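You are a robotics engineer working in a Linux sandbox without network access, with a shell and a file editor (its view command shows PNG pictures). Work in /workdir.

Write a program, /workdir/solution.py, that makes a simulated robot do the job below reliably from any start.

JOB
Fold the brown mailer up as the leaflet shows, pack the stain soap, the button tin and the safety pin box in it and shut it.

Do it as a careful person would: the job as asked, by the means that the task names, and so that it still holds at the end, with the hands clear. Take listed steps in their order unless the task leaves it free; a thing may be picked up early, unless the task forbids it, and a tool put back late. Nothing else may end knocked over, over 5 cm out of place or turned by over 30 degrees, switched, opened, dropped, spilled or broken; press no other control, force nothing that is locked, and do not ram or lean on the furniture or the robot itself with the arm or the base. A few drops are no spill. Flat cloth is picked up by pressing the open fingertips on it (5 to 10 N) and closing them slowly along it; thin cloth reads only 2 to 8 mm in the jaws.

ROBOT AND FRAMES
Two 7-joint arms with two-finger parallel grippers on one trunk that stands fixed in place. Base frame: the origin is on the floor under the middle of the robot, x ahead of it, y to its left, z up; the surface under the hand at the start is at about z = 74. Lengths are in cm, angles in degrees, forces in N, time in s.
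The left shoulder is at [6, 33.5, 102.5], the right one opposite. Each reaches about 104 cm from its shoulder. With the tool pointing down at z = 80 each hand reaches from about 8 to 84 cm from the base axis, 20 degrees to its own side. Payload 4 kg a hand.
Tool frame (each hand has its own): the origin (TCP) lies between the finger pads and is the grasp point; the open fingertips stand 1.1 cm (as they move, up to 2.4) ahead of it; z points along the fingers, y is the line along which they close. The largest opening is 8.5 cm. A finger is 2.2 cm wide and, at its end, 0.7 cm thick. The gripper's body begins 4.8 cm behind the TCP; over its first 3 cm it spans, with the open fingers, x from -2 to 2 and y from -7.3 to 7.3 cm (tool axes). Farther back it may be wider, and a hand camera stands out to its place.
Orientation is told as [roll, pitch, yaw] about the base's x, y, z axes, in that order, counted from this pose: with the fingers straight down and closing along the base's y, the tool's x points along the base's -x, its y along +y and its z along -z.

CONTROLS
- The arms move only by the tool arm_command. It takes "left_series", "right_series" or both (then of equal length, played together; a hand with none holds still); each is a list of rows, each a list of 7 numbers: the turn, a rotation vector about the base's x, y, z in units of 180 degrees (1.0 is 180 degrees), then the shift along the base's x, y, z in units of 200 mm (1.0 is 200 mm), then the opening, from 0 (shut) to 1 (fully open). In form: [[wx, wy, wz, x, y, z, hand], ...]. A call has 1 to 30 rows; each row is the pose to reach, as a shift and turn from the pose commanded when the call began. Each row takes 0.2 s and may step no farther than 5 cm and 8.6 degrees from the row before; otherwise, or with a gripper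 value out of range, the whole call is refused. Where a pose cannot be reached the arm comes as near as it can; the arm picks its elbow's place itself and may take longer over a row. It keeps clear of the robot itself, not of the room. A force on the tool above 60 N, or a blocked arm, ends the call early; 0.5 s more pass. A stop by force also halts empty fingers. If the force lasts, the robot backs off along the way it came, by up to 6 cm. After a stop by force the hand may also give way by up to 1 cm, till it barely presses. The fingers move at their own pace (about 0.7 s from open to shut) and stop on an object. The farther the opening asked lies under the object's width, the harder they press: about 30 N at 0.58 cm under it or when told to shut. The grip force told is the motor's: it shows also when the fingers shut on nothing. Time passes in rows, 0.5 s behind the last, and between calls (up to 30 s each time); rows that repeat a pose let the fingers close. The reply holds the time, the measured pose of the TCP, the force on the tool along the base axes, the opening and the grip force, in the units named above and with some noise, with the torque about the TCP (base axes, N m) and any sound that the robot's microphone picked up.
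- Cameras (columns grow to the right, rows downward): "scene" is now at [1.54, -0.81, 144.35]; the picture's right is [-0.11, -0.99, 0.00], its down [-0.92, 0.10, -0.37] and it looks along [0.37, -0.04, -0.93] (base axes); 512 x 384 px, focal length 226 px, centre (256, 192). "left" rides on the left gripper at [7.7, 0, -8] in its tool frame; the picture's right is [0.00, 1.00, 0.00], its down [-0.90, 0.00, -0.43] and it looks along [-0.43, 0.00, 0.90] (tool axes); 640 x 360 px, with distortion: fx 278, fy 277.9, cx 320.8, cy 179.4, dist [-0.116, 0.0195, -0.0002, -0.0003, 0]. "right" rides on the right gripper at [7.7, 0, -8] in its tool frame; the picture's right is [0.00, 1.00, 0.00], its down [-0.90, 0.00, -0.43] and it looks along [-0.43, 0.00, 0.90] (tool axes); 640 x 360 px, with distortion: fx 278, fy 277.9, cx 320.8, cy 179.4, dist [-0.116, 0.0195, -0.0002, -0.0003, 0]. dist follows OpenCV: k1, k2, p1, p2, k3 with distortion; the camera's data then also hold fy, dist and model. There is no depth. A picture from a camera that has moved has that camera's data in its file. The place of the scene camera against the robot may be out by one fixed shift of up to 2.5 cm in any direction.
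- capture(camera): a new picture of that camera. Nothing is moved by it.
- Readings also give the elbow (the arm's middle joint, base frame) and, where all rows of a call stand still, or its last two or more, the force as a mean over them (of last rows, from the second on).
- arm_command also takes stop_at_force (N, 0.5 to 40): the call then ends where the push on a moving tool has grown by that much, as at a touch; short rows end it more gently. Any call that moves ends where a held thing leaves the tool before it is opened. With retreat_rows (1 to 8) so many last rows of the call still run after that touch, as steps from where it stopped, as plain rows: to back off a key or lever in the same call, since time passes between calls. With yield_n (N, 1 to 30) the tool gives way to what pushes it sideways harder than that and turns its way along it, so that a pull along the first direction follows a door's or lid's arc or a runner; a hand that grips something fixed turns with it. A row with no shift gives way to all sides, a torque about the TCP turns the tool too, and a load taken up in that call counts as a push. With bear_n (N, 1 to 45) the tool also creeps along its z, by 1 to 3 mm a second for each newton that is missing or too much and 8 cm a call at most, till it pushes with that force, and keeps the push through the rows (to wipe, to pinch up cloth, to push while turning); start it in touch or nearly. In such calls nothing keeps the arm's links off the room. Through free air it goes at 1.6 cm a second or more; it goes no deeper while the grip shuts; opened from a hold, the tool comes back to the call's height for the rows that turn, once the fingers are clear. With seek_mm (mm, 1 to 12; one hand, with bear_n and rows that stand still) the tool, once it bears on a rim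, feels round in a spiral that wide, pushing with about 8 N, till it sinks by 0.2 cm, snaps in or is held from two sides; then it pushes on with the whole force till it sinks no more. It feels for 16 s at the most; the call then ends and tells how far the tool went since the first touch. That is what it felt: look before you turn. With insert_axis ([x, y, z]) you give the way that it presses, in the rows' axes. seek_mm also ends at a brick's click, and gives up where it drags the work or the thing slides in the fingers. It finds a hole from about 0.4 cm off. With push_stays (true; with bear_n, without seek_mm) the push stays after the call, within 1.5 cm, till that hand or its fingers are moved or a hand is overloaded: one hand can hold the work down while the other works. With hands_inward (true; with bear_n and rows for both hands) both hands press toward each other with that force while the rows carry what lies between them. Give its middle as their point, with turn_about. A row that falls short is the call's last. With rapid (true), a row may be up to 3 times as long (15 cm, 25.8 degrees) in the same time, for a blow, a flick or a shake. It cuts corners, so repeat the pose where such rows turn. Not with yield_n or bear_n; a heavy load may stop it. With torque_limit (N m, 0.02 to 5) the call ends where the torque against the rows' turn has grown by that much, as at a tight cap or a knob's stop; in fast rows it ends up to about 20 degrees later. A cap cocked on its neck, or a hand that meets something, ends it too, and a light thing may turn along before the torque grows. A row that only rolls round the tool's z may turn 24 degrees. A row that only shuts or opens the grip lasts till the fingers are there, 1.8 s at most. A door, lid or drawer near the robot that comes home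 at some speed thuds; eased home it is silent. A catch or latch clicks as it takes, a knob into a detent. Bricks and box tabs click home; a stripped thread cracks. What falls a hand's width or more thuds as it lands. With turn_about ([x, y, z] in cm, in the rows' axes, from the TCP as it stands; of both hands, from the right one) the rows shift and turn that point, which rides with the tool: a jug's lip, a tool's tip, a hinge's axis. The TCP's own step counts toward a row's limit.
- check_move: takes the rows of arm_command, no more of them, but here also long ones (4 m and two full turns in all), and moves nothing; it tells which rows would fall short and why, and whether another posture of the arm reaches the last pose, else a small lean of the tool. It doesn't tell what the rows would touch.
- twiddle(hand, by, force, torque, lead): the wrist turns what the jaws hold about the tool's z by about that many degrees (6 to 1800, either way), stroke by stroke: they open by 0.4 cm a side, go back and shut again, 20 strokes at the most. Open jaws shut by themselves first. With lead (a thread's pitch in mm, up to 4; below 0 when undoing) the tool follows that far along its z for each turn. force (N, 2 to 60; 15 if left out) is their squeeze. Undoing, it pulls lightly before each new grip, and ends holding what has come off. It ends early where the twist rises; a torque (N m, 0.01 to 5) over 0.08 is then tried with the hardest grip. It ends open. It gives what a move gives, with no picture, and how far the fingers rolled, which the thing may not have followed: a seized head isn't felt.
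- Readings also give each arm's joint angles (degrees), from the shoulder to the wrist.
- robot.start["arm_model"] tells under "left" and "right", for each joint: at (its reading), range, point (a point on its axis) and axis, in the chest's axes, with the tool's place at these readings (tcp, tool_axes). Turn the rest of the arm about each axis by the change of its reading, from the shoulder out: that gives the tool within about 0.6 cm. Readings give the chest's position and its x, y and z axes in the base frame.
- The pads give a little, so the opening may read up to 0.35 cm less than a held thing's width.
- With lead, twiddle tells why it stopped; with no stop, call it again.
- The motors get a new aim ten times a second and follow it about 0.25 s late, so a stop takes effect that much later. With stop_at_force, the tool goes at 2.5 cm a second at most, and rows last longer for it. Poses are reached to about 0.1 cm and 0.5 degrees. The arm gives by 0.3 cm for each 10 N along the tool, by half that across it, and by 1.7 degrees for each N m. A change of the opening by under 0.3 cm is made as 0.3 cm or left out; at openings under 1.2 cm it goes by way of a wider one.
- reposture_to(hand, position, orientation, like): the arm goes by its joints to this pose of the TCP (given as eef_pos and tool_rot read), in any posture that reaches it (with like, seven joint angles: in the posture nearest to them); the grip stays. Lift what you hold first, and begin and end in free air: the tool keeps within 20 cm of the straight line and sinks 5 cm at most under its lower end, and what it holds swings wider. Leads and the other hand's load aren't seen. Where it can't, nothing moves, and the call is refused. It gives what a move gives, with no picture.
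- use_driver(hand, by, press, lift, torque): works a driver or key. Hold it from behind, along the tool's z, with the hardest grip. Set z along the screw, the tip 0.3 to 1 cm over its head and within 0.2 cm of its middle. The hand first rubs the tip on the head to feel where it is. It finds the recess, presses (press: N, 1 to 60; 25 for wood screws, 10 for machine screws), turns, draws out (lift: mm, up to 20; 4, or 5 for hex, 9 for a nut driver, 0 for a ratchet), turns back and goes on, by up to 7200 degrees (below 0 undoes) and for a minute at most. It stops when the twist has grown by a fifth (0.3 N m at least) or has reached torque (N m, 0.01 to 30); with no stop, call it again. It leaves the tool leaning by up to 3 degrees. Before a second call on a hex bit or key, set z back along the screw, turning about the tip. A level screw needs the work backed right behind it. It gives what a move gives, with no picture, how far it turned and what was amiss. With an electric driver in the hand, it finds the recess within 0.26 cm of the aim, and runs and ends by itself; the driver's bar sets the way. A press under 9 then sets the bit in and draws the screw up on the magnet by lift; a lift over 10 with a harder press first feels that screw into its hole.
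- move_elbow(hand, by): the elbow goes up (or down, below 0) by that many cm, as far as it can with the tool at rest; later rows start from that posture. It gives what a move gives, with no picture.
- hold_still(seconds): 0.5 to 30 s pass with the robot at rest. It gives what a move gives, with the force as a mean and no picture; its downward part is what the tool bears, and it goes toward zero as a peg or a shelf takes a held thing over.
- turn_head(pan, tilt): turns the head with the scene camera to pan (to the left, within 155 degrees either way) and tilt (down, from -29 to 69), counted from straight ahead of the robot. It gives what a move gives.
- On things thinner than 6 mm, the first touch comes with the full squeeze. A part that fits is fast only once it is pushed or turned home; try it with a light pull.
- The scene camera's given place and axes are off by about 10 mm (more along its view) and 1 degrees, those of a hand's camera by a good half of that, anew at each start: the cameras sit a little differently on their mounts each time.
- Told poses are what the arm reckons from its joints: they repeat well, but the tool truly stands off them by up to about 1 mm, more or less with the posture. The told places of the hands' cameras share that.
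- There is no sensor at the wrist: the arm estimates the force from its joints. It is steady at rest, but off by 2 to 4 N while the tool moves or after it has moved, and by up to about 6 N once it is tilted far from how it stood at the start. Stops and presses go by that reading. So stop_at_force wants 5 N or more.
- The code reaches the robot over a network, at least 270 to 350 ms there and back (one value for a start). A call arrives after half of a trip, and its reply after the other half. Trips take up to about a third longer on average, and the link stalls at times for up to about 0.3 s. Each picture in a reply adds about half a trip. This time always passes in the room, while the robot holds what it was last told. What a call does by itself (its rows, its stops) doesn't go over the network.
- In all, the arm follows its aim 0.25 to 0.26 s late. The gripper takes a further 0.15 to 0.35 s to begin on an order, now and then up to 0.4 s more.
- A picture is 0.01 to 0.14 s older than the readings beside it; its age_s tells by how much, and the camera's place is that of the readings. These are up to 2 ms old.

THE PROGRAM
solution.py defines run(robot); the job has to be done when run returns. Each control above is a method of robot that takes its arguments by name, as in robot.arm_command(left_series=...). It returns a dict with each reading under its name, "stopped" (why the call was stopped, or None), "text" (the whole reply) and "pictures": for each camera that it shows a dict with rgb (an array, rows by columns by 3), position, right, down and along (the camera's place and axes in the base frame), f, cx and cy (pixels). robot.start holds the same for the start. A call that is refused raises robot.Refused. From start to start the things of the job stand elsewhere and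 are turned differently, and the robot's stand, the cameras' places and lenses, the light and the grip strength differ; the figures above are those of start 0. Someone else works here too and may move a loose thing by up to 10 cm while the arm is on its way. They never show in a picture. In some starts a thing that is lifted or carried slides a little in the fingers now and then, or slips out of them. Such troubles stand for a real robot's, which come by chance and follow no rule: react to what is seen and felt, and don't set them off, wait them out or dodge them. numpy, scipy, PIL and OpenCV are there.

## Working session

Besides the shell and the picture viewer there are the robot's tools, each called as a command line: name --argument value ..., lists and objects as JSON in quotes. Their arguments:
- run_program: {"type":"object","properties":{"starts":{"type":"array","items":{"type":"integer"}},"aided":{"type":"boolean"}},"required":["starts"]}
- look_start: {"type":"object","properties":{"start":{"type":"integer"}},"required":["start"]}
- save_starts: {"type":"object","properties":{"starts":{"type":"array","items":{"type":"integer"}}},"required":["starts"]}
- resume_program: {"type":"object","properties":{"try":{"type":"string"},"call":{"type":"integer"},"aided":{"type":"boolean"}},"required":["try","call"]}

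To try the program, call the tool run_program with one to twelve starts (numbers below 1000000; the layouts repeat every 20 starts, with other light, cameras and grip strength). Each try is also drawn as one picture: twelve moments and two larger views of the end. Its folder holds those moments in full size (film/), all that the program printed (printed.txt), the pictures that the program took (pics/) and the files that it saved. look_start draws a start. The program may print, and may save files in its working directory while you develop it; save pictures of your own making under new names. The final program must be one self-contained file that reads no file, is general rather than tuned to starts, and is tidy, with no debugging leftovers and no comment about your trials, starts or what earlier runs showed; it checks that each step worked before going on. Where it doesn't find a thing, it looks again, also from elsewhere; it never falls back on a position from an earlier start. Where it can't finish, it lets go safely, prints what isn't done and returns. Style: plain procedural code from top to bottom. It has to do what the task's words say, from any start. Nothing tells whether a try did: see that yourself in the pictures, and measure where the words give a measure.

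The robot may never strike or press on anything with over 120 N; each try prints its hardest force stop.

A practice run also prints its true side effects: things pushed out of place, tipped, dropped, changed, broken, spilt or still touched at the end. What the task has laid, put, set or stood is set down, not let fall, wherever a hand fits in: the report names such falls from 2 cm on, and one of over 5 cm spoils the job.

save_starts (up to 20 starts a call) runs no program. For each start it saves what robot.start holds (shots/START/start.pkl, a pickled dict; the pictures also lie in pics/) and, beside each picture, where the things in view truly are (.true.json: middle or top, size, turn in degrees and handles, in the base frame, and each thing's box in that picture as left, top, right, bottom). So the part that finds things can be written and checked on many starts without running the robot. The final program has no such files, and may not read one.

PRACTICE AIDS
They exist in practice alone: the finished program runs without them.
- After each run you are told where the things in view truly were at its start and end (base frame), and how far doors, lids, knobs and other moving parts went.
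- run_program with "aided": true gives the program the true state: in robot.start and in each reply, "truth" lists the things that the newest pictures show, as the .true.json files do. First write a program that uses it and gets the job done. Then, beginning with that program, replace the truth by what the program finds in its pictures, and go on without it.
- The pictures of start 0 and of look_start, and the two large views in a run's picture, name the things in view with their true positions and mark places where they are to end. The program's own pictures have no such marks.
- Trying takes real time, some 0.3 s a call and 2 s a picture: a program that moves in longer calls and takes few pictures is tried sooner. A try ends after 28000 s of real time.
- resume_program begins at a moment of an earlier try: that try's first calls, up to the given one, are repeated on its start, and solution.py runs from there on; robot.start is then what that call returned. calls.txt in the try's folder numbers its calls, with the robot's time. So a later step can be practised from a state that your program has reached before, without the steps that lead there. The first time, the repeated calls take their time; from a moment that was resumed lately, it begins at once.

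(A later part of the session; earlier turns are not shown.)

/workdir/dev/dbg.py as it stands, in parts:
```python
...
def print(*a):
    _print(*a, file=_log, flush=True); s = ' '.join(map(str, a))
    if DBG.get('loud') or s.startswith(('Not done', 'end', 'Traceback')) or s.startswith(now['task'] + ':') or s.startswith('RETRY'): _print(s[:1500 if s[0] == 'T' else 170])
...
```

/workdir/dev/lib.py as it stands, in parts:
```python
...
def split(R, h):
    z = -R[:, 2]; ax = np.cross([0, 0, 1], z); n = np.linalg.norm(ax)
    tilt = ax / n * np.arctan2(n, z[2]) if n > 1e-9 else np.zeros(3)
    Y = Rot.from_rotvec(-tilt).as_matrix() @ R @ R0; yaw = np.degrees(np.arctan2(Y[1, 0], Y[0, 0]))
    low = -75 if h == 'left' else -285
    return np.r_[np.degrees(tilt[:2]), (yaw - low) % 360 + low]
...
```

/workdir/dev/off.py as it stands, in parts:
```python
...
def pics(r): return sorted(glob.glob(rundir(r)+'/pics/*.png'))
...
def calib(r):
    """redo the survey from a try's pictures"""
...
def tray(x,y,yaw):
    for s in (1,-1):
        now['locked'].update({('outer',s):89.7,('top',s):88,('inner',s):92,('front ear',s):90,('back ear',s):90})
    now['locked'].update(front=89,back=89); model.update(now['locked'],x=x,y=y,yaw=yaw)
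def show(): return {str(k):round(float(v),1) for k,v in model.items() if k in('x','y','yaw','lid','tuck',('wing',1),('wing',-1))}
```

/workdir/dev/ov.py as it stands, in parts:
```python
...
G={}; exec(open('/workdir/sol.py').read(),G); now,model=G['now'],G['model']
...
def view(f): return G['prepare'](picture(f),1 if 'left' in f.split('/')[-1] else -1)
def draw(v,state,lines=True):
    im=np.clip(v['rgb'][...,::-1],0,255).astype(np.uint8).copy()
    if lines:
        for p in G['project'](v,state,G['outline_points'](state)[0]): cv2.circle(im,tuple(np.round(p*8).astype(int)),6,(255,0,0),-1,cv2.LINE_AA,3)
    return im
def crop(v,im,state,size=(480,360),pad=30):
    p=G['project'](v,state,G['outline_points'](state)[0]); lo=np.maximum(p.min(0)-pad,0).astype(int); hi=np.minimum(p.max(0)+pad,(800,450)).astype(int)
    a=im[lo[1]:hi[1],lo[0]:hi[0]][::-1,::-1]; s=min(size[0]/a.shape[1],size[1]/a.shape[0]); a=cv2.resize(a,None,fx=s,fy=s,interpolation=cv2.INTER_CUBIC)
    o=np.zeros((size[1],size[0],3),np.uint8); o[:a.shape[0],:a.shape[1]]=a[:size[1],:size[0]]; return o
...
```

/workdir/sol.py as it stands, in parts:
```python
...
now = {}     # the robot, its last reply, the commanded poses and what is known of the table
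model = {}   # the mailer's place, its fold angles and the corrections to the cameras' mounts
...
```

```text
truly, parts that move: brown mailer lid turns from 90 (shut) to 0 (open) degrees: -0 at the start, -37.3 to 91.3 on the way, 90.5 at the end; brown mailer back wall turns from 90 (shut) to 0 (open) degrees: -0 at the start, -0 to 136 on the way, 90.9 at the end; brown mailer right lid wing turns from 90 (shut) to 0 (open) degrees: 0 at the start, -31.7 to 150.5 on the way, 89.1 at the end; brown mailer tuck flap turns from 90 (shut) to 0 (open) degrees: -0 at the start, -0 to 141.5 on the way, 89.1 at the end; brown mailer left lid wing turns from 90 (shut) to 0 (open) degrees: 0 at the start, 0 to 151 on the way, 89.5 at the end; brown mailer right back ear turns from 90 (shut) to 0 (open) degrees: 0 at the start, -2.8 to 145.2 on the way, 89.5 at the end; brown mailer left back ear turns from 90 (shut) to 0 (open) degrees: 0 at the start, -2.8 to 146 on the way, 89.5 at the end; brown mailer right inner wall turns from 90 (shut) to 0 (open) degrees: 0 at the start, 0 to 109.6 on the way, 93.7 at the end
packing the button tin: stopped in row 10 (right hand): the held thing left the tool; the commanded pose is now the measured one
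Not done, from shutting the lid on: it failed four times

start 133: the program ran to its end; ended at 1338 s after 483 calls; force stops 0; side effects: none; picture: runs/098_start133/film.png
truly, at the start (base frame, cm): brown mailer middle [43.2, 19.5, 74.1], turned -83.0 degrees; stain soap middle [55.7, -14.7, 75.7], turned 86.0 degrees; brown mailer inside top [43.6, 19.6, 74.3], turned -83.0 degrees; button tin middle [64.6, -16.0, 75.7], turned 82.0 degrees; safety pin box middle [47.3, -13.4, 75.7], turned 77.0 degrees; brown mailer left back ear middle [50.4, 32.0, 74.1], turned to 0.0 degrees (shut 90.0, open 0.0); brown mailer back wall middle [52.0, 20.6, 74.1], turned to -0.0 degrees (shut 90.0, open 0.0); brown mailer left outer wall middle [41.7, 31.9, 74.1], turned to -0.0 degrees (shut 90.0, open 0.0); goods board middle [55.7, -14.7, 74.4], turned 82.0 degrees; brown mailer left wall top middle [41.3, 35.4, 74.1], turned to 0.0 degrees (shut 90.0, open 0.0); brown mailer left lid wing middle [59.3, 32.1, 74.1], turned to 0.0 degrees (shut 90.0, open 0.0); brown mailer lid middle [60.6, 21.7, 74.1], turned to -0.0 degrees (shut 90.0, open 0.0); brown mailer left inner wall middle [40.9, 38.8, 74.1], turned to 0.0 degrees (shut 90.0, open 0.0); brown mailer left front ear middle [33.2, 29.9, 74.1], turned to -0.0 degrees (shut 90.0, open 0.0); brown mailer front wall middle [34.5, 18.5, 74.1], turned to 0.0 degrees (shut 90.0, open 0.0); brown mailer right back ear middle [53.3, 9.2, 74.1], turned to 0.0 degrees (shut 90.0, open 0.0)
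truly, at the end (base frame, cm): brown mailer right wall top middle [42.7, 0.9, 80.5], turned to 85.3 degrees (shut 90.0, open 0.0); brown mailer left wall top middle [42.5, 19.0, 80.4], turned to 90.5 degrees (shut 90.0, open 0.0); brown mailer right outer wall middle [42.7, 0.6, 77.3], turned to 89.6 degrees (shut 90.0, open 0.0); brown mailer left outer wall middle [42.5, 19.3, 77.3], turned to 89.6 degrees (shut 90.0, open 0.0); brown mailer right lid wing middle [42.8, 1.7, 77.9], turned to 89.0 degrees (shut 90.0, open 0.0); brown mailer left lid wing middle [42.6, 18.0, 77.9], turned to 92.4 degrees (shut 90.0, open 0.0); brown mailer right inner wall middle [42.7, 1.3, 77.4], turned to 94.0 degrees (shut 90.0, open 0.0); brown mailer left inner wall middle [42.5, 18.6, 77.3], turned to 88.9 degrees (shut 90.0, open 0.0); goods board middle [55.7, -16.8, 74.4], turned 90.0 degrees; brown mailer lid middle [42.7, 9.9, 80.3], turned to 91.0 degrees (shut 90.0, open 0.0); brown mailer tuck flap middle [37.2, 9.9, 77.3], turned to 88.7 degrees (shut 90.0, open 0.0); brown mailer back wall middle [48.2, 10.0, 77.3], turned to 91.1 degrees (shut 90.0, open 0.0); brown mailer front wall middle [36.9, 9.9, 77.3], turned to 89.3 degrees (shut 90.0, open 0.0); mailer leaflet middle [67.5, 59.0, 88.3], turned -90.0 degrees; orange t-shirt middle [42.1, 72.6, 77.7], its own corners (two of the hem, then the upper outer ends) [[42.6, 64.7, 74.6], [41.7, 71.9, 74.6], [51.9, 77.5, 74.6], [34.4, 67.1, 74.6]], the middle of its top edge [44.4, 81.0, 75.0], 20% lying open; dryer basket middle [43.0, 72.3, 78.5], turned 0.0 degrees
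truly, parts that move: brown mailer left back ear turns from 90 (shut) to 0 (open) degrees: 0 at the start, -1.7 to 147.1 on the way, 89.5 at the end; brown mailer back wall turns from 90 (shut) to 0 (open) degrees: -0 at the start, -0 to 135.3 on the way, 91.1 at the end; brown mailer left outer wall turns from 90 (shut) to 0 (open) degrees: -0 at the start, -0.1 to 90.4 on the way, 89.6 at the end; brown mailer left wall top turns from 90 (shut) to 0 (open) degrees: 0 at the start, 0 to 99.4 on the way, 90.5 at the end; brown mailer left lid wing turns from 90 (shut) to 0 (open) degrees: 0 at the start, 0 to 155.8 on the way, 92.4 at the end; brown mailer lid turns from 90 (shut) to 0 (open) degrees: -0 at the start, -36.8 to 91 on the way, 91 at the end; brown mailer left inner wall turns from 90 (shut) to 0 (open) degrees: 0 at the start, 0 to 109.1 on the way, 88.9 at the end; brown mailer left front ear turns from 90 (shut) to 0 (open) degrees: -0 at the start, -4.5 to 148.2 on the way, 89.5 at the end

start 134: the program ran to its end; ended at 1282 s after 470 calls; force stops 0; side effects: none; picture: runs/098_start134/film.png
truly, at the start (base frame, cm): brown mailer middle [36.8, 29.0, 74.1], turned -88.0 degrees; stain soap middle [54.5, -9.3, 75.7], turned 109.0 degrees; brown mailer inside top [37.2, 29.0, 74.3], turned -88.0 degrees; button tin middle [63.1, -7.0, 75.7], turned 105.0 degrees; safety pin box middle [46.2, -11.5, 75.7], turned 100.0 degrees; brown mailer left lid wing middle [53.9, 40.2, 74.1], turned to 0.0 degrees (shut 90.0, open 0.0); mailer leaflet middle [67.5, 64.0, 88.3], turned -90.0 degrees; brown mailer left back ear middle [45.1, 40.8, 74.1], turned to 0.0 degrees (shut 90.0, open 0.0); goods board middle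 [54.5, -9.3, 74.4], turned 105.0 degrees; brown mailer lid middle [54.3, 29.6, 74.1], turned to -0.0 degrees (shut 90.0, open 0.0); brown mailer tuck flap middle [62.5, 29.9, 74.1], turned to -0.0 degrees (shut 90.0, open 0.0); brown mailer back wall middle [45.7, 29.3, 74.1], turned to -0.0 degrees (shut 90.0, open 0.0); brown mailer left wall top middle [36.3, 45.0, 74.1], turned to 0.0 degrees (shut 90.0, open 0.0); brown mailer left outer wall middle [36.4, 41.5, 74.1], turned to -0.0 degrees (shut 90.0, open 0.0); brown mailer left inner wall middle [36.1, 48.4, 74.1], turned to 0.0 degrees (shut 90.0, open 0.0); brown mailer right inner wall middle [37.6, 9.6, 74.1], turned to 0.0 degrees (shut 90.0, open 0.0)
truly, at the end (base frame, cm): brown mailer left wall top middle [43.0, 20.1, 80.5], turned to 89.1 degrees (shut 90.0, open 0.0); brown mailer right wall top middle [43.0, 2.1, 80.5], turned to 84.2 degrees (shut 90.0, open 0.0); brown mailer left outer wall middle [43.0, 20.4, 77.3], turned to 89.6 degrees (shut 90.0, open 0.0); brown mailer right outer wall middle [43.0, 1.7, 77.3], turned to 89.6 degrees (shut 90.0, open 0.0); brown mailer right lid wing middle [43.1, 2.8, 77.9], turned to 89.1 degrees (shut 90.0, open 0.0); brown mailer left lid wing middle [43.1, 19.2, 77.9], turned to 91.5 degrees (shut 90.0, open 0.0); brown mailer right inner wall middle [43.0, 2.4, 77.4], turned to 95.1 degrees (shut 90.0, open 0.0); brown mailer left inner wall middle [43.0, 19.7, 77.4], turned to 90.3 degrees (shut 90.0, open 0.0); goods board middle [54.5, -9.3, 74.4], turned 105.0 degrees; brown mailer lid middle [43.1, 11.1, 80.2], turned to 91.1 degrees (shut 90.0, open 0.0); brown mailer back wall middle [48.6, 11.1, 77.3], turned to 91.2 degrees (shut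 90.0, open 0.0); brown mailer tuck flap middle [37.6, 11.1, 77.2], turned to 88.5 degrees (shut 90.0, open 0.0); brown mailer front wall middle [37.3, 11.1, 77.3], turned to 89.2 degrees (shut 90.0, open 0.0); mailer leaflet middle [67.5, 64.0, 88.3], turned -90.0 degrees
truly, parts that move: brown mailer left lid wing turns from 90 (shut) to 0 (open) degrees: 0 at the start, 0 to 154.1 on the way, 91.5 at the end; brown mailer left back ear turns from 90 (shut) to 0 (open) degrees: 0 at the start, -2.9 to 149.9 on the way, 89.5 at the end; brown mailer lid turns from 90 (shut) to 0 (open) degrees: -0 at the start, -37.6 to 91.2 on the way, 91.1 at the end; brown mailer tuck flap turns from 90 (shut) to 0 (open) degrees: -0 at the start, -0 to 141.3 on the way, 88.5 at the end; brown mailer back wall turns from 90 (shut) to 0 (open) degrees: -0 at the start, -0 to 136 on the way, 91.2 at the end; brown mailer left wall top turns from 90 (shut) to 0 (open) degrees: 0 at the start, 0 to 99.4 on the way, 89.1 at the end; brown mailer left outer wall turns from 90 (shut) to 0 (open) degrees: -0 at the start, -0.1 to 90.4 on the way, 89.6 at the end; brown mailer left inner wall turns from 90 (shut) to 0 (open) degrees: 0 at the start, -0.1 to 110 on the way, 90.3 at the end

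start 135: the program ran to its end; ended at 1252 s after 451 calls; force stops 0; side effects: none; picture: runs/098_start135/film.png
truly, at the start (base frame, cm): brown mailer middle [37.6, 12.8, 74.1], turned -92.0 degrees; stain soap middle [50.4, -28.5, 75.7], turned -97.0 degrees; brown mailer inside top [38.0, 12.8, 74.3], turned -92.0 degrees; button tin middle [41.5, -26.8, 75.7], turned -101.0 degrees; safety pin box middle [58.7, -30.2, 75.7], turned -106.0 degrees; brown mailer back wall middle [46.4, 12.6, 74.1], turned to -0.0 degrees (shut 90.0, open 0.0); brown mailer right back ear middle [46.0, 1.1, 74.1], turned to 0.0 degrees (shut 90.0, open 0.0); brown mailer lid middle [55.1, 12.4, 74.1], turned to -0.0 degrees (shut 90.0, open 0.0); goods board middle [50.4, -28.5, 74.4], turned -101.0 degrees; brown mailer right outer wall middle [37.3, 0.3, 74.1], turned to -0.0 degrees (shut 90.0, open 0.0); brown mailer right lid wing middle [54.8, 1.8, 74.1], turned to 0.0 degrees (shut 90.0, open 0.0); brown mailer right wall top middle [37.2, -3.2, 74.1], turned to 0.0 degrees (shut 90.0, open 0.0); brown mailer left back ear middle [46.6, 24.1, 74.1], turned to 0.0 degrees (shut 90.0, open 0.0); brown mailer front wall middle [28.8, 13.1, 74.1], turned to 0.0 degrees (shut 90.0, open 0.0); brown mailer left lid wing middle [55.4, 22.9, 74.1], turned to 0.0 degrees (shut 90.0, open 0.0); brown mailer right inner wall middle [37.1, -6.6, 74.1], turned to 0.0 degrees (shut 90.0, open 0.0)
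truly, at the end (base frame, cm): brown mailer right wall top middle [43.3, 0.6, 80.5], turned to 84.8 degrees (shut 90.0, open 0.0); brown mailer left wall top middle [43.9, 18.7, 80.5], turned to 88.4 degrees (shut 90.0, open 0.0); brown mailer right outer wall middle [43.3, 0.3, 77.3], turned to 89.6 degrees (shut 90.0, open 0.0); brown mailer right lid wing middle [43.4, 1.4, 78.0], turned to 89.0 degrees (shut 90.0, open 0.0); brown mailer left outer wall middle [43.9, 19.0, 77.3], turned to 89.6 degrees (shut 90.0, open 0.0); brown mailer left lid wing middle [44.0, 17.9, 78.0], turned to 89.5 degrees (shut 90.0, open 0.0); brown mailer right inner wall middle [43.4, 1.0, 77.4], turned to 94.6 degrees (shut 90.0, open 0.0); brown mailer left inner wall middle [43.9, 18.3, 77.4], turned to 90.9 degrees (shut 90.0, open 0.0); brown mailer lid middle [43.7, 9.7, 80.3], turned to 90.4 degrees (shut 90.0, open 0.0); goods board middle [50.4, -28.5, 74.4], turned -101.0 degrees; brown mailer tuck flap middle [38.2, 9.8, 77.3], turned to 89.2 degrees (shut 90.0, open 0.0); brown mailer back wall middle [49.2, 9.5, 77.3], turned to 91.2 degrees (shut 90.0, open 0.0); brown mailer front wall middle [37.9, 9.8, 77.3], turned to 89.2 degrees (shut 90.0, open 0.0); mailer leaflet middle [67.5, 49.0, 88.3], turned -90.0 degrees; orange t-shirt middle [42.1, 62.6, 77.7], its own corners (two of the hem, then the upper outer ends) [[42.5, 54.7, 74.6], [41.7, 61.9, 74.6], [51.9, 67.5, 74.6], [34.4, 57.1, 74.6]], the middle of its top edge [44.4, 71.0, 75.0], 20% lying open; dryer basket middle [43.0, 62.3, 78.5], turned 0.0 degrees
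truly, parts that move: brown mailer back wall turns from 90 (shut) to 0 (open) degrees: -0 at the start, -0 to 136.1 on the way, 91.2 at the end; brown mailer right back ear turns from 90 (shut) to 0 (open) degrees: 0 at the start, -3.1 to 146.3 on the way, 89.5 at the end; brown mailer lid turns from 90 (shut) to 0 (open) degrees: -0 at the start, -37.3 to 90.5 on the way, 90.4 at the end; brown mailer right outer wall turns from 90 (shut) to 0 (open) degrees: -0 at the start, -0.1 to 90.4 on the way, 89.6 at the end; brown mailer right lid wing turns from 90 (shut) to 0 (open) degrees: 0 at the start, -31 to 148.9 on the way, 89 at the end; brown mailer right wall top turns from 90 (shut) to 0 (open) degrees: 0 at the start, 0 to 99.3 on the way, 84.8 at the end; brown mailer left back ear turns from 90 (shut) to 0 (open) degrees: 0 at the start, -3.1 to 146.8 on the way, 89.5 at the end; brown mailer front wall turns from 90 (shut) to 0 (open) degrees: 0 at the start, 0 to 136.2 on the way, 89.2 at the end

start 136: the program ran to its end; ended at 1311 s after 479 calls; force stops 0; side effects: none; picture: runs/098_start136/film.png
truly, at the start (base frame, cm): brown mailer middle [38.3, 17.9, 74.1], turned -60.0 degrees; stain soap middle [49.7, -17.3, 75.7], turned 83.0 degrees; brown mailer inside top [38.6, 18.1, 74.3], turned -60.0 degrees; button tin middle [58.6, -19.0, 75.7], turned 79.0 degrees; safety pin box middle [41.4, -15.7, 75.7], turned 74.0 degrees; brown mailer back wall middle [45.9, 22.3, 74.1], turned to -0.0 degrees (shut 90.0, open 0.0); brown mailer lid middle [53.4, 26.6, 74.1], turned to -0.0 degrees (shut 90.0, open 0.0); brown mailer left lid wing middle [48.1, 35.7, 74.1], turned to 0.0 degrees (shut 90.0, open 0.0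); brown mailer left back ear middle [40.0, 32.1, 74.1], turned to 0.0 degrees (shut 90.0, open 0.0); brown mailer right lid wing middle [58.7, 17.5, 74.1], turned to 0.0 degrees (shut 90.0, open 0.0); brown mailer right back ear middle [51.5, 12.3, 74.1], turned to 0.0 degrees (shut 90.0, open 0.0); brown mailer tuck flap middle [60.5, 30.8, 74.1], turned to -0.0 degrees (shut 90.0, open 0.0); goods board middle [49.7, -17.3, 74.4], turned 79.0 degrees; brown mailer left outer wall middle [32.0, 28.7, 74.1], turned to -0.0 degrees (shut 90.0, open 0.0); brown mailer right outer wall middle [44.5, 7.0, 74.1], turned to -0.0 degrees (shut 90.0, open 0.0); brown mailer left wall top middle [30.3, 31.7, 74.1], turned to 0.0 degrees (shut 90.0, open 0.0)
truly, at the end (base frame, cm): brown mailer right wall top middle [43.0, 0.9, 80.5], turned to 86.5 degrees (shut 90.0, open 0.0); brown mailer left wall top middle [43.2, 19.0, 80.5], turned to 88.9 degrees (shut 90.0, open 0.0); brown mailer right outer wall middle [43.0, 0.6, 77.3], turned to 89.6 degrees (shut 90.0, open 0.0); brown mailer right lid wing middle [43.1, 1.7, 77.9], turned to 89.0 degrees (shut 90.0, open 0.0); brown mailer left outer wall middle [43.2, 19.3, 77.3], turned to 89.6 degrees (shut 90.0, open 0.0); brown mailer left lid wing middle [43.3, 18.2, 78.0], turned to 89.0 degrees (shut 90.0, open 0.0); brown mailer right inner wall middle [43.0, 1.3, 77.4], turned to 92.9 degrees (shut 90.0, open 0.0); brown mailer left inner wall middle [43.2, 18.6, 77.4], turned to 90.4 degrees (shut 90.0, open 0.0); goods board middle [49.7, -17.3, 74.4], turned 79.0 degrees; brown mailer lid middle [43.2, 10.0, 80.3], turned to 90.6 degrees (shut 90.0, open 0.0); brown mailer tuck flap middle [37.7, 10.0, 77.3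], turned to 89.0 degrees (shut 90.0, open 0.0); brown mailer back wall middle [48.7, 9.9, 77.3], turned to 91.2 degrees (shut 90.0, open 0.0); brown mailer front wall middle [37.4, 10.0, 77.3], turned to 89.2 degrees (shut 90.0, open 0.0); mailer leaflet middle [67.5, 59.0, 88.3], turned -90.0 degrees; orange t-shirt middle [42.1, 72.6, 77.7], its own corners (two of the hem, then the upper outer ends) [[42.5, 64.7, 74.6], [41.7, 71.9, 74.6], [51.9, 77.5, 74.6], [34.4, 67.1, 74.6]], the middle of its top edge [44.4, 81.0, 75.0], 20% lying open; dryer basket middle [43.0, 72.3, 78.5], turned 0.0 degrees
truly, parts that move: brown mailer back wall turns from 90 (shut) to 0 (open) degrees: -0 at the start, -0 to 136.4 on the way, 91.2 at the end; brown mailer lid turns from 90 (shut) to 0 (open) degrees: -0 at the start, -38.1 to 90.6 on the way, 90.6 at the end; brown mailer left lid wing turns from 90 (shut) to 0 (open) degrees: 0 at the start, 0 to 149.2 on the way, 89 at the end; brown mailer left back ear turns from 90 (shut) to 0 (open) degrees: 0 at the start, -3.5 to 148.6 on the way, 89.5 at the end; brown mailer right lid wing turns from 90 (shut) to 0 (open) degrees: 0 at the start, -30.3 to 144.8 on the way, 89 at the end; brown mailer right back ear turns from 90 (shut) to 0 (open) degrees: 0 at the start, -3.5 to 144 on the way, 89.5 at the end; brown mailer tuck flap turns from 90 (shut) to 0 (open) degrees: -0 at the start, -0 to 141.7 on the way, 89 at the end; brown mailer left outer wall turns from 90 (shut) to 0 (open) degrees: -0 at the start, -0.1 to 90.4 on the way, 89.6 at the end

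start 137: the program ran to its end; ended at 1286 s after 465 calls; force stops 0; side effects: none; picture: runs/098_start137/film.png
truly, at the start (base frame, cm): brown mailer middle [37.0, 14.8, 74.1], turned -112.0 degrees; stain soap middle [48.6, -22.1, 75.7], turned -103.0 degrees; brown mailer inside top [37.3, 14.6, 74.3], turned -112.0 degrees; button tin middle [40.0, -19.4, 75.7], turned -107.0 degrees; safety pin box middle [56.7, -24.6, 75.7], turned -112.0 degrees; goods board middle [48.6, -22.1, 74.4], turned -107.0 degrees; brown mailer back wall middle [45.2, 11.5, 74.1], turned to -0.0 degrees (shut 90.0, open 0.0); brown mailer lid middle [53.2, 8.4, 74.1], turned to -0.0 degrees (shut 90.0, open 0.0); brown mailer right back ear middle [40.8, 0.9, 74.1], turned to 0.0 degrees (shut 90.0, open 0.0); brown mailer left back ear middle [49.2, 22.3, 74.1], turned to 0.0 degrees (shut 90.0, open 0.0); brown mailer right lid wing middle [49.4, -1.4, 74.1], turned to 0.0 degrees (shut 90.0, open 0.0); brown mailer right outer wall middle [32.4, 3.1, 74.1], turned to -0.0 degrees (shut 90.0, open 0.0); brown mailer left lid wing middle [57.1, 18.1, 74.1], turned to 0.0 degrees (shut 90.0, open 0.0); brown mailer left outer wall middle [41.6, 26.4, 74.1], turned to -0.0 degrees (shut 90.0, open 0.0); brown mailer tuck flap middle [60.9, 5.3, 74.1], turned to -0.0 degrees (shut 90.0, open 0.0); brown mailer right wall top middle [31.1, -0.1, 74.1], turned to 0.0 degrees (shut 90.0, open 0.0)
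truly, at the end (base frame, cm): brown mailer left wall top middle [39.7, 18.9, 80.5], turned to 90.3 degrees (shut 90.0, open 0.0); brown mailer right wall top middle [39.5, 0.8, 80.5], turned to 85.1 degrees (shut 90.0, open 0.0); brown mailer left outer wall middle [39.7, 19.2, 77.3], turned to 89.6 degrees (shut 90.0, open 0.0); brown mailer right outer wall middle [39.5, 0.5, 77.3], turned to 89.6 degrees (shut 90.0, open 0.0); brown mailer left lid wing middle [39.8, 18.1, 77.9], turned to 89.0 degrees (shut 90.0, open 0.0); brown mailer right lid wing middle [39.5, 1.6, 77.9], turned to 89.1 degrees (shut 90.0, open 0.0); brown mailer left inner wall middle [39.7, 18.5, 77.3], turned to 89.1 degrees (shut 90.0, open 0.0); brown mailer right inner wall middle [39.5, 1.2, 77.4], turned to 94.2 degrees (shut 90.0, open 0.0); goods board middle [48.6, -22.1, 74.4], turned -107.0 degrees; brown mailer lid middle [39.6, 9.9, 80.2], turned to 91.0 degrees (shut 90.0, open 0.0); brown mailer tuck flap middle [34.2, 9.9, 77.2], turned to 88.6 degrees (shut 90.0, open 0.0); brown mailer back wall middle [45.2, 9.8, 77.3], turned to 91.2 degrees (shut 90.0, open 0.0); brown mailer front wall middle [33.9, 9.9, 77.3], turned to 89.2 degrees (shut 90.0, open 0.0); mailer leaflet middle [62.5, 54.0, 88.3], turned -90.0 degrees; orange t-shirt middle [37.1, 67.6, 77.7], its own corners (two of the hem, then the upper outer ends) [[37.5, 59.7, 74.6], [36.7, 66.9, 74.6], [46.9, 72.5, 74.6], [29.4, 62.1, 74.6]], the middle of its top edge [39.4, 76.0, 75.0], 20% lying open; dryer basket middle [38.0, 67.3, 78.5], turned 0.0 degrees
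truly, parts that move: brown mailer back wall turns from 90 (shut) to 0 (open) degrees: -0 at the start, -0 to 135.5 on the way, 91.2 at the end; brown mailer lid turns from 90 (shut) to 0 (open) degrees: -0 at the start, -36.7 to 91 on the way, 91 at the end; brown mailer right back ear turns from 90 (shut) to 0 (open) degrees: 0 at the start, -2.1 to 146.1 on the way, 89.5 at the end; brown mailer left back ear turns from 90 (shut) to 0 (open) degrees: 0 at the start, -2.1 to 144.8 on the way, 89.5 at the end; brown mailer right lid wing turns from 90 (shut) to 0 (open) degrees: 0 at the start, -31 to 149.2 on the way, 89.1 at the end; brown mailer right outer wall turns from 90 (shut) to 0 (open) degrees: -0 at the start, -0.1 to 90.4 on the way, 89.6 at the end; brown mailer left lid wing turns from 90 (shut) to 0 (open) degrees: 0 at the start, 0 to 149.1 on the way, 89 at the end; brown mailer left outer wall turns from 90 (shut) to 0 (open) degrees: -0 at the start, -0.1 to 90.3 on the way, 89.6 at the end

start 138: the program ran to its end; ended at 1296 s after 460 calls; force stops 0; side effects: none; picture: runs/098_start138/film.png
truly, at the start (base frame, cm): brown mailer middle [39.8, 20.8, 74.1], turned -112.0 degrees; stain soap middle [45.0, -23.5, 75.7], turned -14.0 degrees; brown mailer inside top [40.2, 20.7, 74.3], turned -112.0 degrees; button tin middle [42.2, -32.1, 75.7], turned -18.0 degrees; safety pin box middle [47.6, -15.4, 75.7], turned -23.0 degrees; goods board middle [45.0, -23.5, 74.4], turned -18.0 degrees; brown mailer back wall middle [48.0, 17.5, 74.1], turned to -0.0 degrees (shut 90.0, open 0.0); brown mailer right back ear middle [43.6, 6.9, 74.1], turned to 0.0 degrees (shut 90.0, open 0.0); brown mailer right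 outer wall middle [35.2, 9.2, 74.1], turned to -0.0 degrees (shut 90.0, open 0.0); brown mailer lid middle [56.0, 14.3, 74.1], turned to -0.0 degrees (shut 90.0, open 0.0); brown mailer right wall top middle [33.9, 6.0, 74.1], turned to 0.0 degrees (shut 90.0, open 0.0); brown mailer right lid wing middle [52.1, 4.5, 74.1], turned to 0.0 degrees (shut 90.0, open 0.0); brown mailer front wall middle [31.7, 24.1, 74.1], turned to 0.0 degrees (shut 90.0, open 0.0); brown mailer left back ear middle [52.2, 28.3, 74.1], turned to 0.0 degrees (shut 90.0, open 0.0); brown mailer right front ear middle [27.5, 13.4, 74.1], turned to -0.0 degrees (shut 90.0, open 0.0); brown mailer right inner wall middle [32.6, 2.8, 74.1], turned to 0.0 degrees (shut 90.0, open 0.0)
truly, at the end (base frame, cm): brown mailer right wall top middle [38.8, 0.8, 80.5], turned to 85.4 degrees (shut 90.0, open 0.0); brown mailer left wall top middle [38.9, 18.8, 80.5], turned to 89.2 degrees (shut 90.0, open 0.0); brown mailer right outer wall middle [38.8, 0.5, 77.3], turned to 89.6 degrees (shut 90.0, open 0.0); brown mailer left outer wall middle [38.9, 19.2, 77.3], turned to 89.6 degrees (shut 90.0, open 0.0); brown mailer right lid wing middle [38.9, 1.6, 77.9], turned to 89.0 degrees (shut 90.0, open 0.0); brown mailer left lid wing middle [38.9, 18.0, 77.9], turned to 89.0 degrees (shut 90.0, open 0.0); brown mailer right inner wall middle [38.8, 1.2, 77.4], turned to 93.9 degrees (shut 90.0, open 0.0); brown mailer left inner wall middle [38.9, 18.4, 77.4], turned to 90.2 degrees (shut 90.0, open 0.0); goods board middle [45.0, -23.5, 74.4], turned -18.0 degrees; brown mailer lid middle [38.9, 9.8, 80.3], turned to 90.7 degrees (shut 90.0, open 0.0); brown mailer back wall middle [44.4,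 9.8, 77.3], turned to 91.2 degrees (shut 90.0, open 0.0); brown mailer tuck flap middle [33.5, 9.8, 77.3], turned to 88.9 degrees (shut 90.0, open 0.0); brown mailer front wall middle [33.2, 9.8, 77.3], turned to 89.2 degrees (shut 90.0, open 0.0); mailer leaflet middle [62.5, 54.0, 88.3], turned -90.0 degrees; orange t-shirt middle [37.1, 67.6, 77.7], its own corners (two of the hem, then the upper outer ends) [[37.5, 59.7, 74.6], [36.7, 66.9, 74.6], [46.9, 72.5, 74.6], [29.4, 62.1, 74.6]], the middle of its top edge [39.4, 76.0, 75.0], 20% lying open; dryer basket middle [38.0, 67.3, 78.5], turned 0.0 degrees
truly, parts that move: brown mailer back wall turns from 90 (shut) to 0 (open) degrees: -0 at the start, -0 to 136.7 on the way, 91.2 at the end; brown mailer right back ear turns from 90 (shut) to 0 (open) degrees: 0 at the start, -4 to 144.5 on the way, 89.5 at the end; brown mailer right outer wall turns from 90 (shut) to 0 (open) degrees: -0 at the start, -0.1 to 90.4 on the way, 89.6 at the end; brown mailer lid turns from 90 (shut) to 0 (open) degrees: -0 at the start, -38.5 to 90.8 on the way, 90.7 at the end; brown mailer right wall top turns from 90 (shut) to 0 (open) degrees: 0 at the start, 0 to 99 on the way, 85.4 at the end; brown mailer right lid wing turns from 90 (shut) to 0 (open) degrees: 0 at the start, -30.7 to 148 on the way, 89 at the end; brown mailer front wall turns from 90 (shut) to 0 (open) degrees: 0 at the start, 0 to 136.2 on the way, 89.2 at the end; brown mailer left back ear turns from 90 (shut) to 0 (open) degrees: 0 at the start, -4 to 146.8 on the way, 89.5 at the end

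start 139: the program ran to its end; ended at 1272 s after 454 calls; force stops 0; side effects: none; picture: runs/098_start139/film.png
truly, at the start (base frame, cm): brown mailer middle [30.4, 16.8, 74.1], turned -97.0 degrees; stain soap middle [39.7, -19.0, 75.7], turned 82.0 degrees; brown mailer inside top [30.8, 16.7, 74.3], turned -97.0 degrees; button tin middle [48.5, -20.9, 75.7], turned 78.0 degrees; safety pin box middle [31.4, -17.2, 75.7], turned 73.0 degrees; brown mailer left lid wing middle [49.0, 25.2, 74.1], turned to 0.0 degrees (shut 90.0, open 0.0); brown mailer lid middle [47.7, 14.8, 74.1], turned to -0.0 degrees (shut 90.0, open 0.0); goods board middle [39.7, -19.0, 74.4], turned 78.0 degrees; brown mailer tuck flap middle [56.0, 13.8, 74.1], turned to -0.0 degrees (shut 90.0, open 0.0); brown mailer left back ear middle [40.4, 27.2, 74.1], turned to 0.0 degrees (shut 90.0, open 0.0); brown mailer back wall middle [39.2, 15.8, 74.1], turned to -0.0 degrees (shut 90.0, open 0.0); brown mailer right lid wing middle [46.6, 4.3, 74.1], turned to 0.0 degrees (shut 90.0, open 0.0); brown mailer left outer wall middle [31.9, 29.2, 74.1], turned to -0.0 degrees (shut 90.0, open 0.0); brown mailer right back ear middle [37.7, 4.4, 74.1], turned to 0.0 degrees (shut 90.0, open 0.0); brown mailer left wall top middle [32.3, 32.7, 74.1], turned to 0.0 degrees (shut 90.0, open 0.0); brown mailer right inner wall middle [28.2, -2.5, 74.1], turned to 0.0 degrees (shut 90.0, open 0.0)
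truly, at the end (base frame, cm): brown mailer right wall top middle [39.7, 0.9, 80.5], turned to 87.2 degrees (shut 90.0, open 0.0); brown mailer left wall top middle [39.8, 19.0, 80.5], turned to 90.1 degrees (shut 90.0, open 0.0); brown mailer right outer wall middle [39.7, 0.6, 77.3], turned to 89.6 degrees (shut 90.0, open 0.0); brown mailer left outer wall middle [39.8, 19.3, 77.3], turned to 89.6 degrees (shut 90.0, open 0.0); goods board middle [39.7, -19.0, 74.4], turned 78.0 degrees; brown mailer right lid wing middle [39.8, 1.7, 77.9], turned to 89.1 degrees (shut 90.0, open 0.0); brown mailer left lid wing middle [39.9, 18.1, 77.9], turned to 90.4 degrees (shut 90.0, open 0.0); brown mailer right inner wall middle [39.7, 1.3, 77.4], turned to 92.2 degrees (shut 90.0, open 0.0); brown mailer left inner wall middle [39.8, 18.6, 77.4], turned to 89.2 degrees (shut 90.0, open 0.0); brown mailer lid middle [39.8, 10.0, 80.2], turned to 91.1 degrees (shut 90.0, open 0.0); brown mailer back wall middle [45.3, 9.9, 77.3], turned to 91.2 degrees (shut 90.0, open 0.0); brown mailer front wall middle [34.1, 10.0, 77.3], turned to 89.2 degrees (shut 90.0, open 0.0); mailer leaflet middle [62.5, 54.0, 88.3], turned -90.0 degrees; orange t-shirt middle [37.1, 67.6, 77.7], its own corners (two of the hem, then the upper outer ends) [[37.5, 59.7, 74.6], [36.7, 66.9, 74.6], [46.9, 72.5, 74.6], [29.4, 62.1, 74.6]], the middle of its top edge [39.4, 76.0, 75.0], 20% lying open; dryer basket middle [38.0, 67.3, 78.5], turned 0.0 degrees
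truly, parts that move: brown mailer left lid wing turns from 90 (shut) to 0 (open) degrees: 0 at the start, -0.3 to 152.2 on the way, 90.4 at the end; brown mailer lid turns from 90 (shut) to 0 (open) degrees: -0 at the start, -35.3 to 91.2 on the way, 91.1 at the end; brown mailer tuck flap turns from 90 (shut) to 0 (open) degrees: -0 at the start, -0 to 141.3 on the way, 88.5 at the end; brown mailer left back ear turns from 90 (shut) to 0 (open) degrees: 0 at the start, -0.2 to 145.9 on the way, 89.5 at the end; brown mailer back wall turns from 90 (shut) to 0 (open) degrees: -0 at the start, -0 to 134.2 on the way, 91.2 at the end; brown mailer right lid wing turns from 90 (shut) to 0 (open) degrees: 0 at the start, -29.5 to 148.8 on the way, 89.1 at the end; brown mailer left outer wall turns from 90 (shut) to 0 (open) degrees: -0 at the start, -0.1 to 90.4 on the way, 89.6 at the end; brown mailer right back ear turns from 90 (shut) to 0 (open) degrees: 0 at the start, -0.2 to 147 on the way, 89.5 at the end
```

```bash
cd /workdir; tail -95 runs/098_start132/calls.txt | awk '{printf "%s %s %s | ", $1,$2,substr($4,1,4); if (NR%10==0) print ""}'; echo; ls runs/098_start132/pics/*.png | tail -22 | xargs -n1 basename | tr '\n' ' '; cat > dev/t132.py <<'EOF'
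from off import *
r='098_start132'; print(calib(r)); ims=[]
fs=pics(r)[-8:]
for a,b in zip(fs[::2],fs[1::2]):
    tray(42.8,9.85,-1.2); now['locked'].update({('wing',1):88,('wing',-1):88}); model.update(now['locked']); model.update(lid=89,tuck=90)
    now['creases']='lid',
    vs=[view(a),view(b)]
    print(a[-14:],G['locate'](vs),show())
    if a in (fs[0],fs[6]): ims.append(np.hstack([crop(v,draw(v,model),model,(800,560),60) for v in vs]))
cv2.imwrite('/workdir/v/m.png',np.vstack(ims))
EOF
cd dev; python3 t132.py
```

```text
449 1218.0 capt | 450 1221.1 arm_ | 451 1224.1 arm_ | 452 1226.3 arm_ | 453 1227.7 arm_ | 454 1229.7 arm_ | 455 1230.0 capt | 456 1230.6 capt | 457 1233.7 arm_ | 458 1240.6 arm_ | 
459 1242.0 arm_ | 460 1244.1 repo | 461 1247.1 repo | 462 1249.8 arm_ | 463 1252.0 arm_ | 464 1258.9 arm_ | 465 1266.5 arm_ | 466 1268.5 arm_ | 467 1271.4 arm_ | 468 1274.0 arm_ | 
469 1276.7 arm_ | 470 1279.4 arm_ | 471 1282.0 arm_ | 472 1286.9 arm_ | 473 1295.8 hold | 474 1297.5 arm_ | 475 1299.6 arm_ | 476 1301.0 arm_ | 477 1303.4 arm_ | 478 1303.8 capt | 
479 1304.3 capt | 480 1306.8 arm_ | 481 1308.3 repo | 482 1310.9 arm_ | 483 1313.1 arm_ | 484 1320.0 arm_ | 485 1325.7 arm_ | 486 1327.8 arm_ | 487 1329.4 arm_ | 488 1332.0 arm_ | 
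489 1334.7 arm_ | 490 1337.3 arm_ | 491 1340.6 arm_ | 492 1345.5 arm_ | 493 1354.4 hold | 494 1356.0 arm_ | 495 1358.2 arm_ | 496 1359.6 arm_ | 497 1362.1 arm_ | 498 1362.5 capt | 
499 1363.0 capt | 500 1365.6 arm_ | 501 1367.1 repo | 502 1369.7 arm_ | 503 1372.0 arm_ | 504 1378.8 arm_ | 505 1384.2 arm_ | 506 1386.2 arm_ | 507 1387.9 arm_ | 508 1390.6 arm_ | 
509 1393.3 arm_ | 510 1396.0 arm_ | 511 1398.6 arm_ | 512 1403.5 arm_ | 513 1412.3 hold | 514 1414.1 arm_ | 515 1417.0 arm_ | 516 1418.4 arm_ | 517 1420.8 arm_ | 518 1421.2 capt | 
519 1421.7 capt | 520 1424.1 arm_ | 521 1426.2 repo | 522 1428.8 arm_ | 523 1431.0 arm_ | 524 1438.0 arm_ | 525 1443.4 arm_ | 526 1445.5 arm_ | 527 1447.2 arm_ | 528 1449.9 arm_ | 
529 1452.5 arm_ | 530 1455.2 arm_ | 531 1457.8 arm_ | 532 1462.6 arm_ | 533 1471.5 hold | 534 1473.8 arm_ | 535 1476.0 arm_ | 536 1477.5 arm_ | 537 1479.9 arm_ | 538 1480.2 capt | 
539 1480.8 capt | 540 1483.2 arm_ | 541 1484.2 arm_ | 542 1486.8 arm_ | 543 1487.8 arm_ | 
465_right.png 467_right.png 469_right.png 476_left.png 482_right.png 483_left.png 489_right.png 490_left.png 495_right.png 497_right.png 499_right.png 506_left.png 512_right.png 513_left.png 536_left.png 537_right.png 557_left.png 558_right.png 578_left.png 579_right.png 599_left.png 600_right.png 0.9937402190923318
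s/536_left.png True {'lid': 4.1, 'tuck': 90.0, "('wing', 1)": 88.0, "('wing', -1)": 88.0, 'x': 42.7, 'y': 9.8, 'yaw': -1.4}
s/557_left.png True {'lid': 4.2, 'tuck': 90.0, "('wing', 1)": 88.0, "('wing', -1)": 88.0, 'x': 42.7, 'y': 9.8, 'yaw': -1.5}
s/578_left.png True {'lid': 4.1, 'tuck': 90.0, "('wing', 1)": 88.0, "('wing', -1)": 88.0, 'x': 42.8, 'y': 9.8, 'yaw': -1.4}
s/599_left.png True {'lid': 4.5, 'tuck': 90.0, "('wing', 1)": 88.0, "('wing', -1)": 88.0, 'x': 42.8, 'y': 9.7, 'yaw': -1.5}
```

View /workdir/v/m.png

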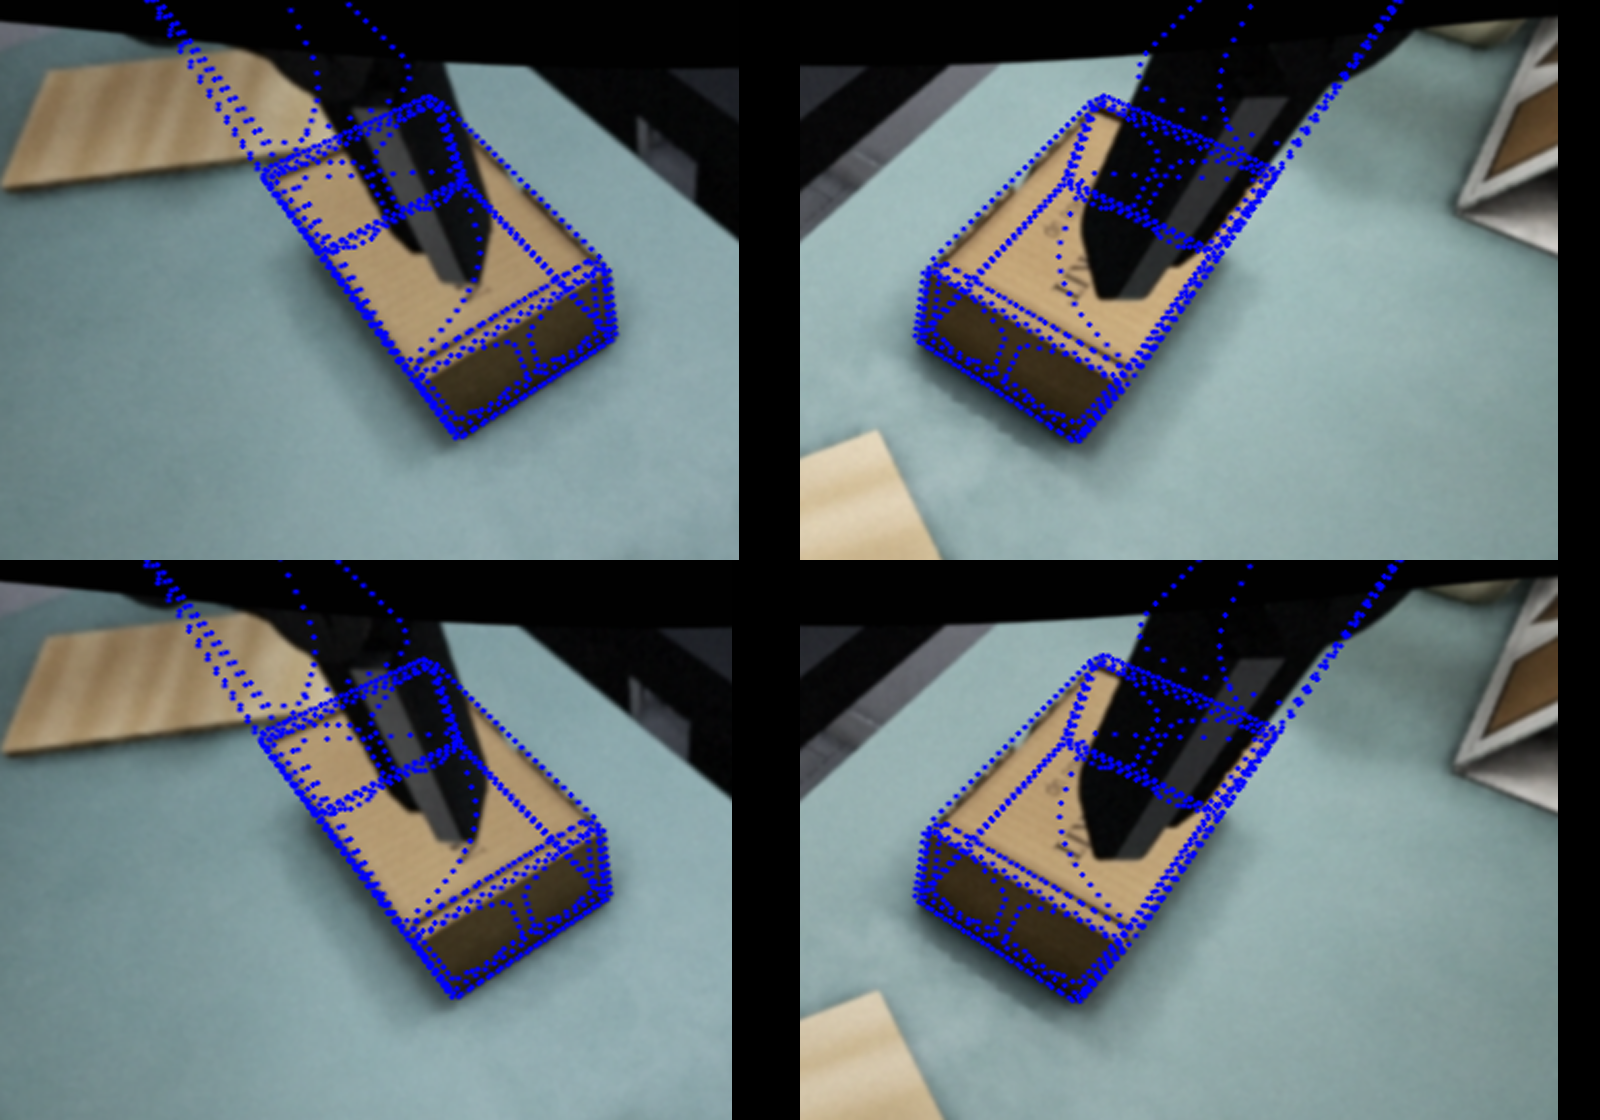

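```bash
cd /workdir; python3 - <<'EOF'
import cv2,glob,numpy as np
fs=sorted(glob.glob('runs/098_start133/film/*.png')); ims=[]
for f in fs:
    a=cv2.imread(f); h,w=a.shape[:2]; a=a[int(h*.2):int(h*.72),int(w*.15):int(w*.8)]
    a=cv2.resize(a,(480,288),interpolation=cv2.INTER_CUBIC); cv2.putText(a,f.split('/')[-1][:-4],(4,16),0,.55,(0,0,255),2); ims.append(a)
cv2.imwrite('v/m.png',np.vstack([np.hstack(ims[i:i+4]) for i in range(0,12,4)]))
EOF
cd dev; cat > t133.py <<'EOF'
from off import *
r='098_start133'; calib(r); ims=[]
X,Y=np.meshgrid(np.arange(80,20,-.2),np.arange(45,-32,-.2),indexing='ij'); grid=np.stack([X,Y,np.full(X.shape,74.3)],2)
for f in [f for f in pics(r) if 'right' in f][4:20]:
    v=view(f); p=G['project'](v,model,grid).astype(np.float32)
    a=np.clip(cv2.remap(v['rgb'],p,None,cv2.INTER_LINEAR),0,255).astype(np.uint8)[...,::-1].copy()
    cv2.circle(a,(int((45+14.7)*5),int((80-55.7)*5)),3,(255,0,0),-1); cv2.putText(a,f[-13:-4],(4,16),0,.55,(0,0,255),2); ims.append(a)
cv2.imwrite('/workdir/v/in.png',np.vstack([np.hstack(ims[i:i+4]) for i in range(0,16,4)]))
EOF
python3 t133.py
```

```text
(no output)
```

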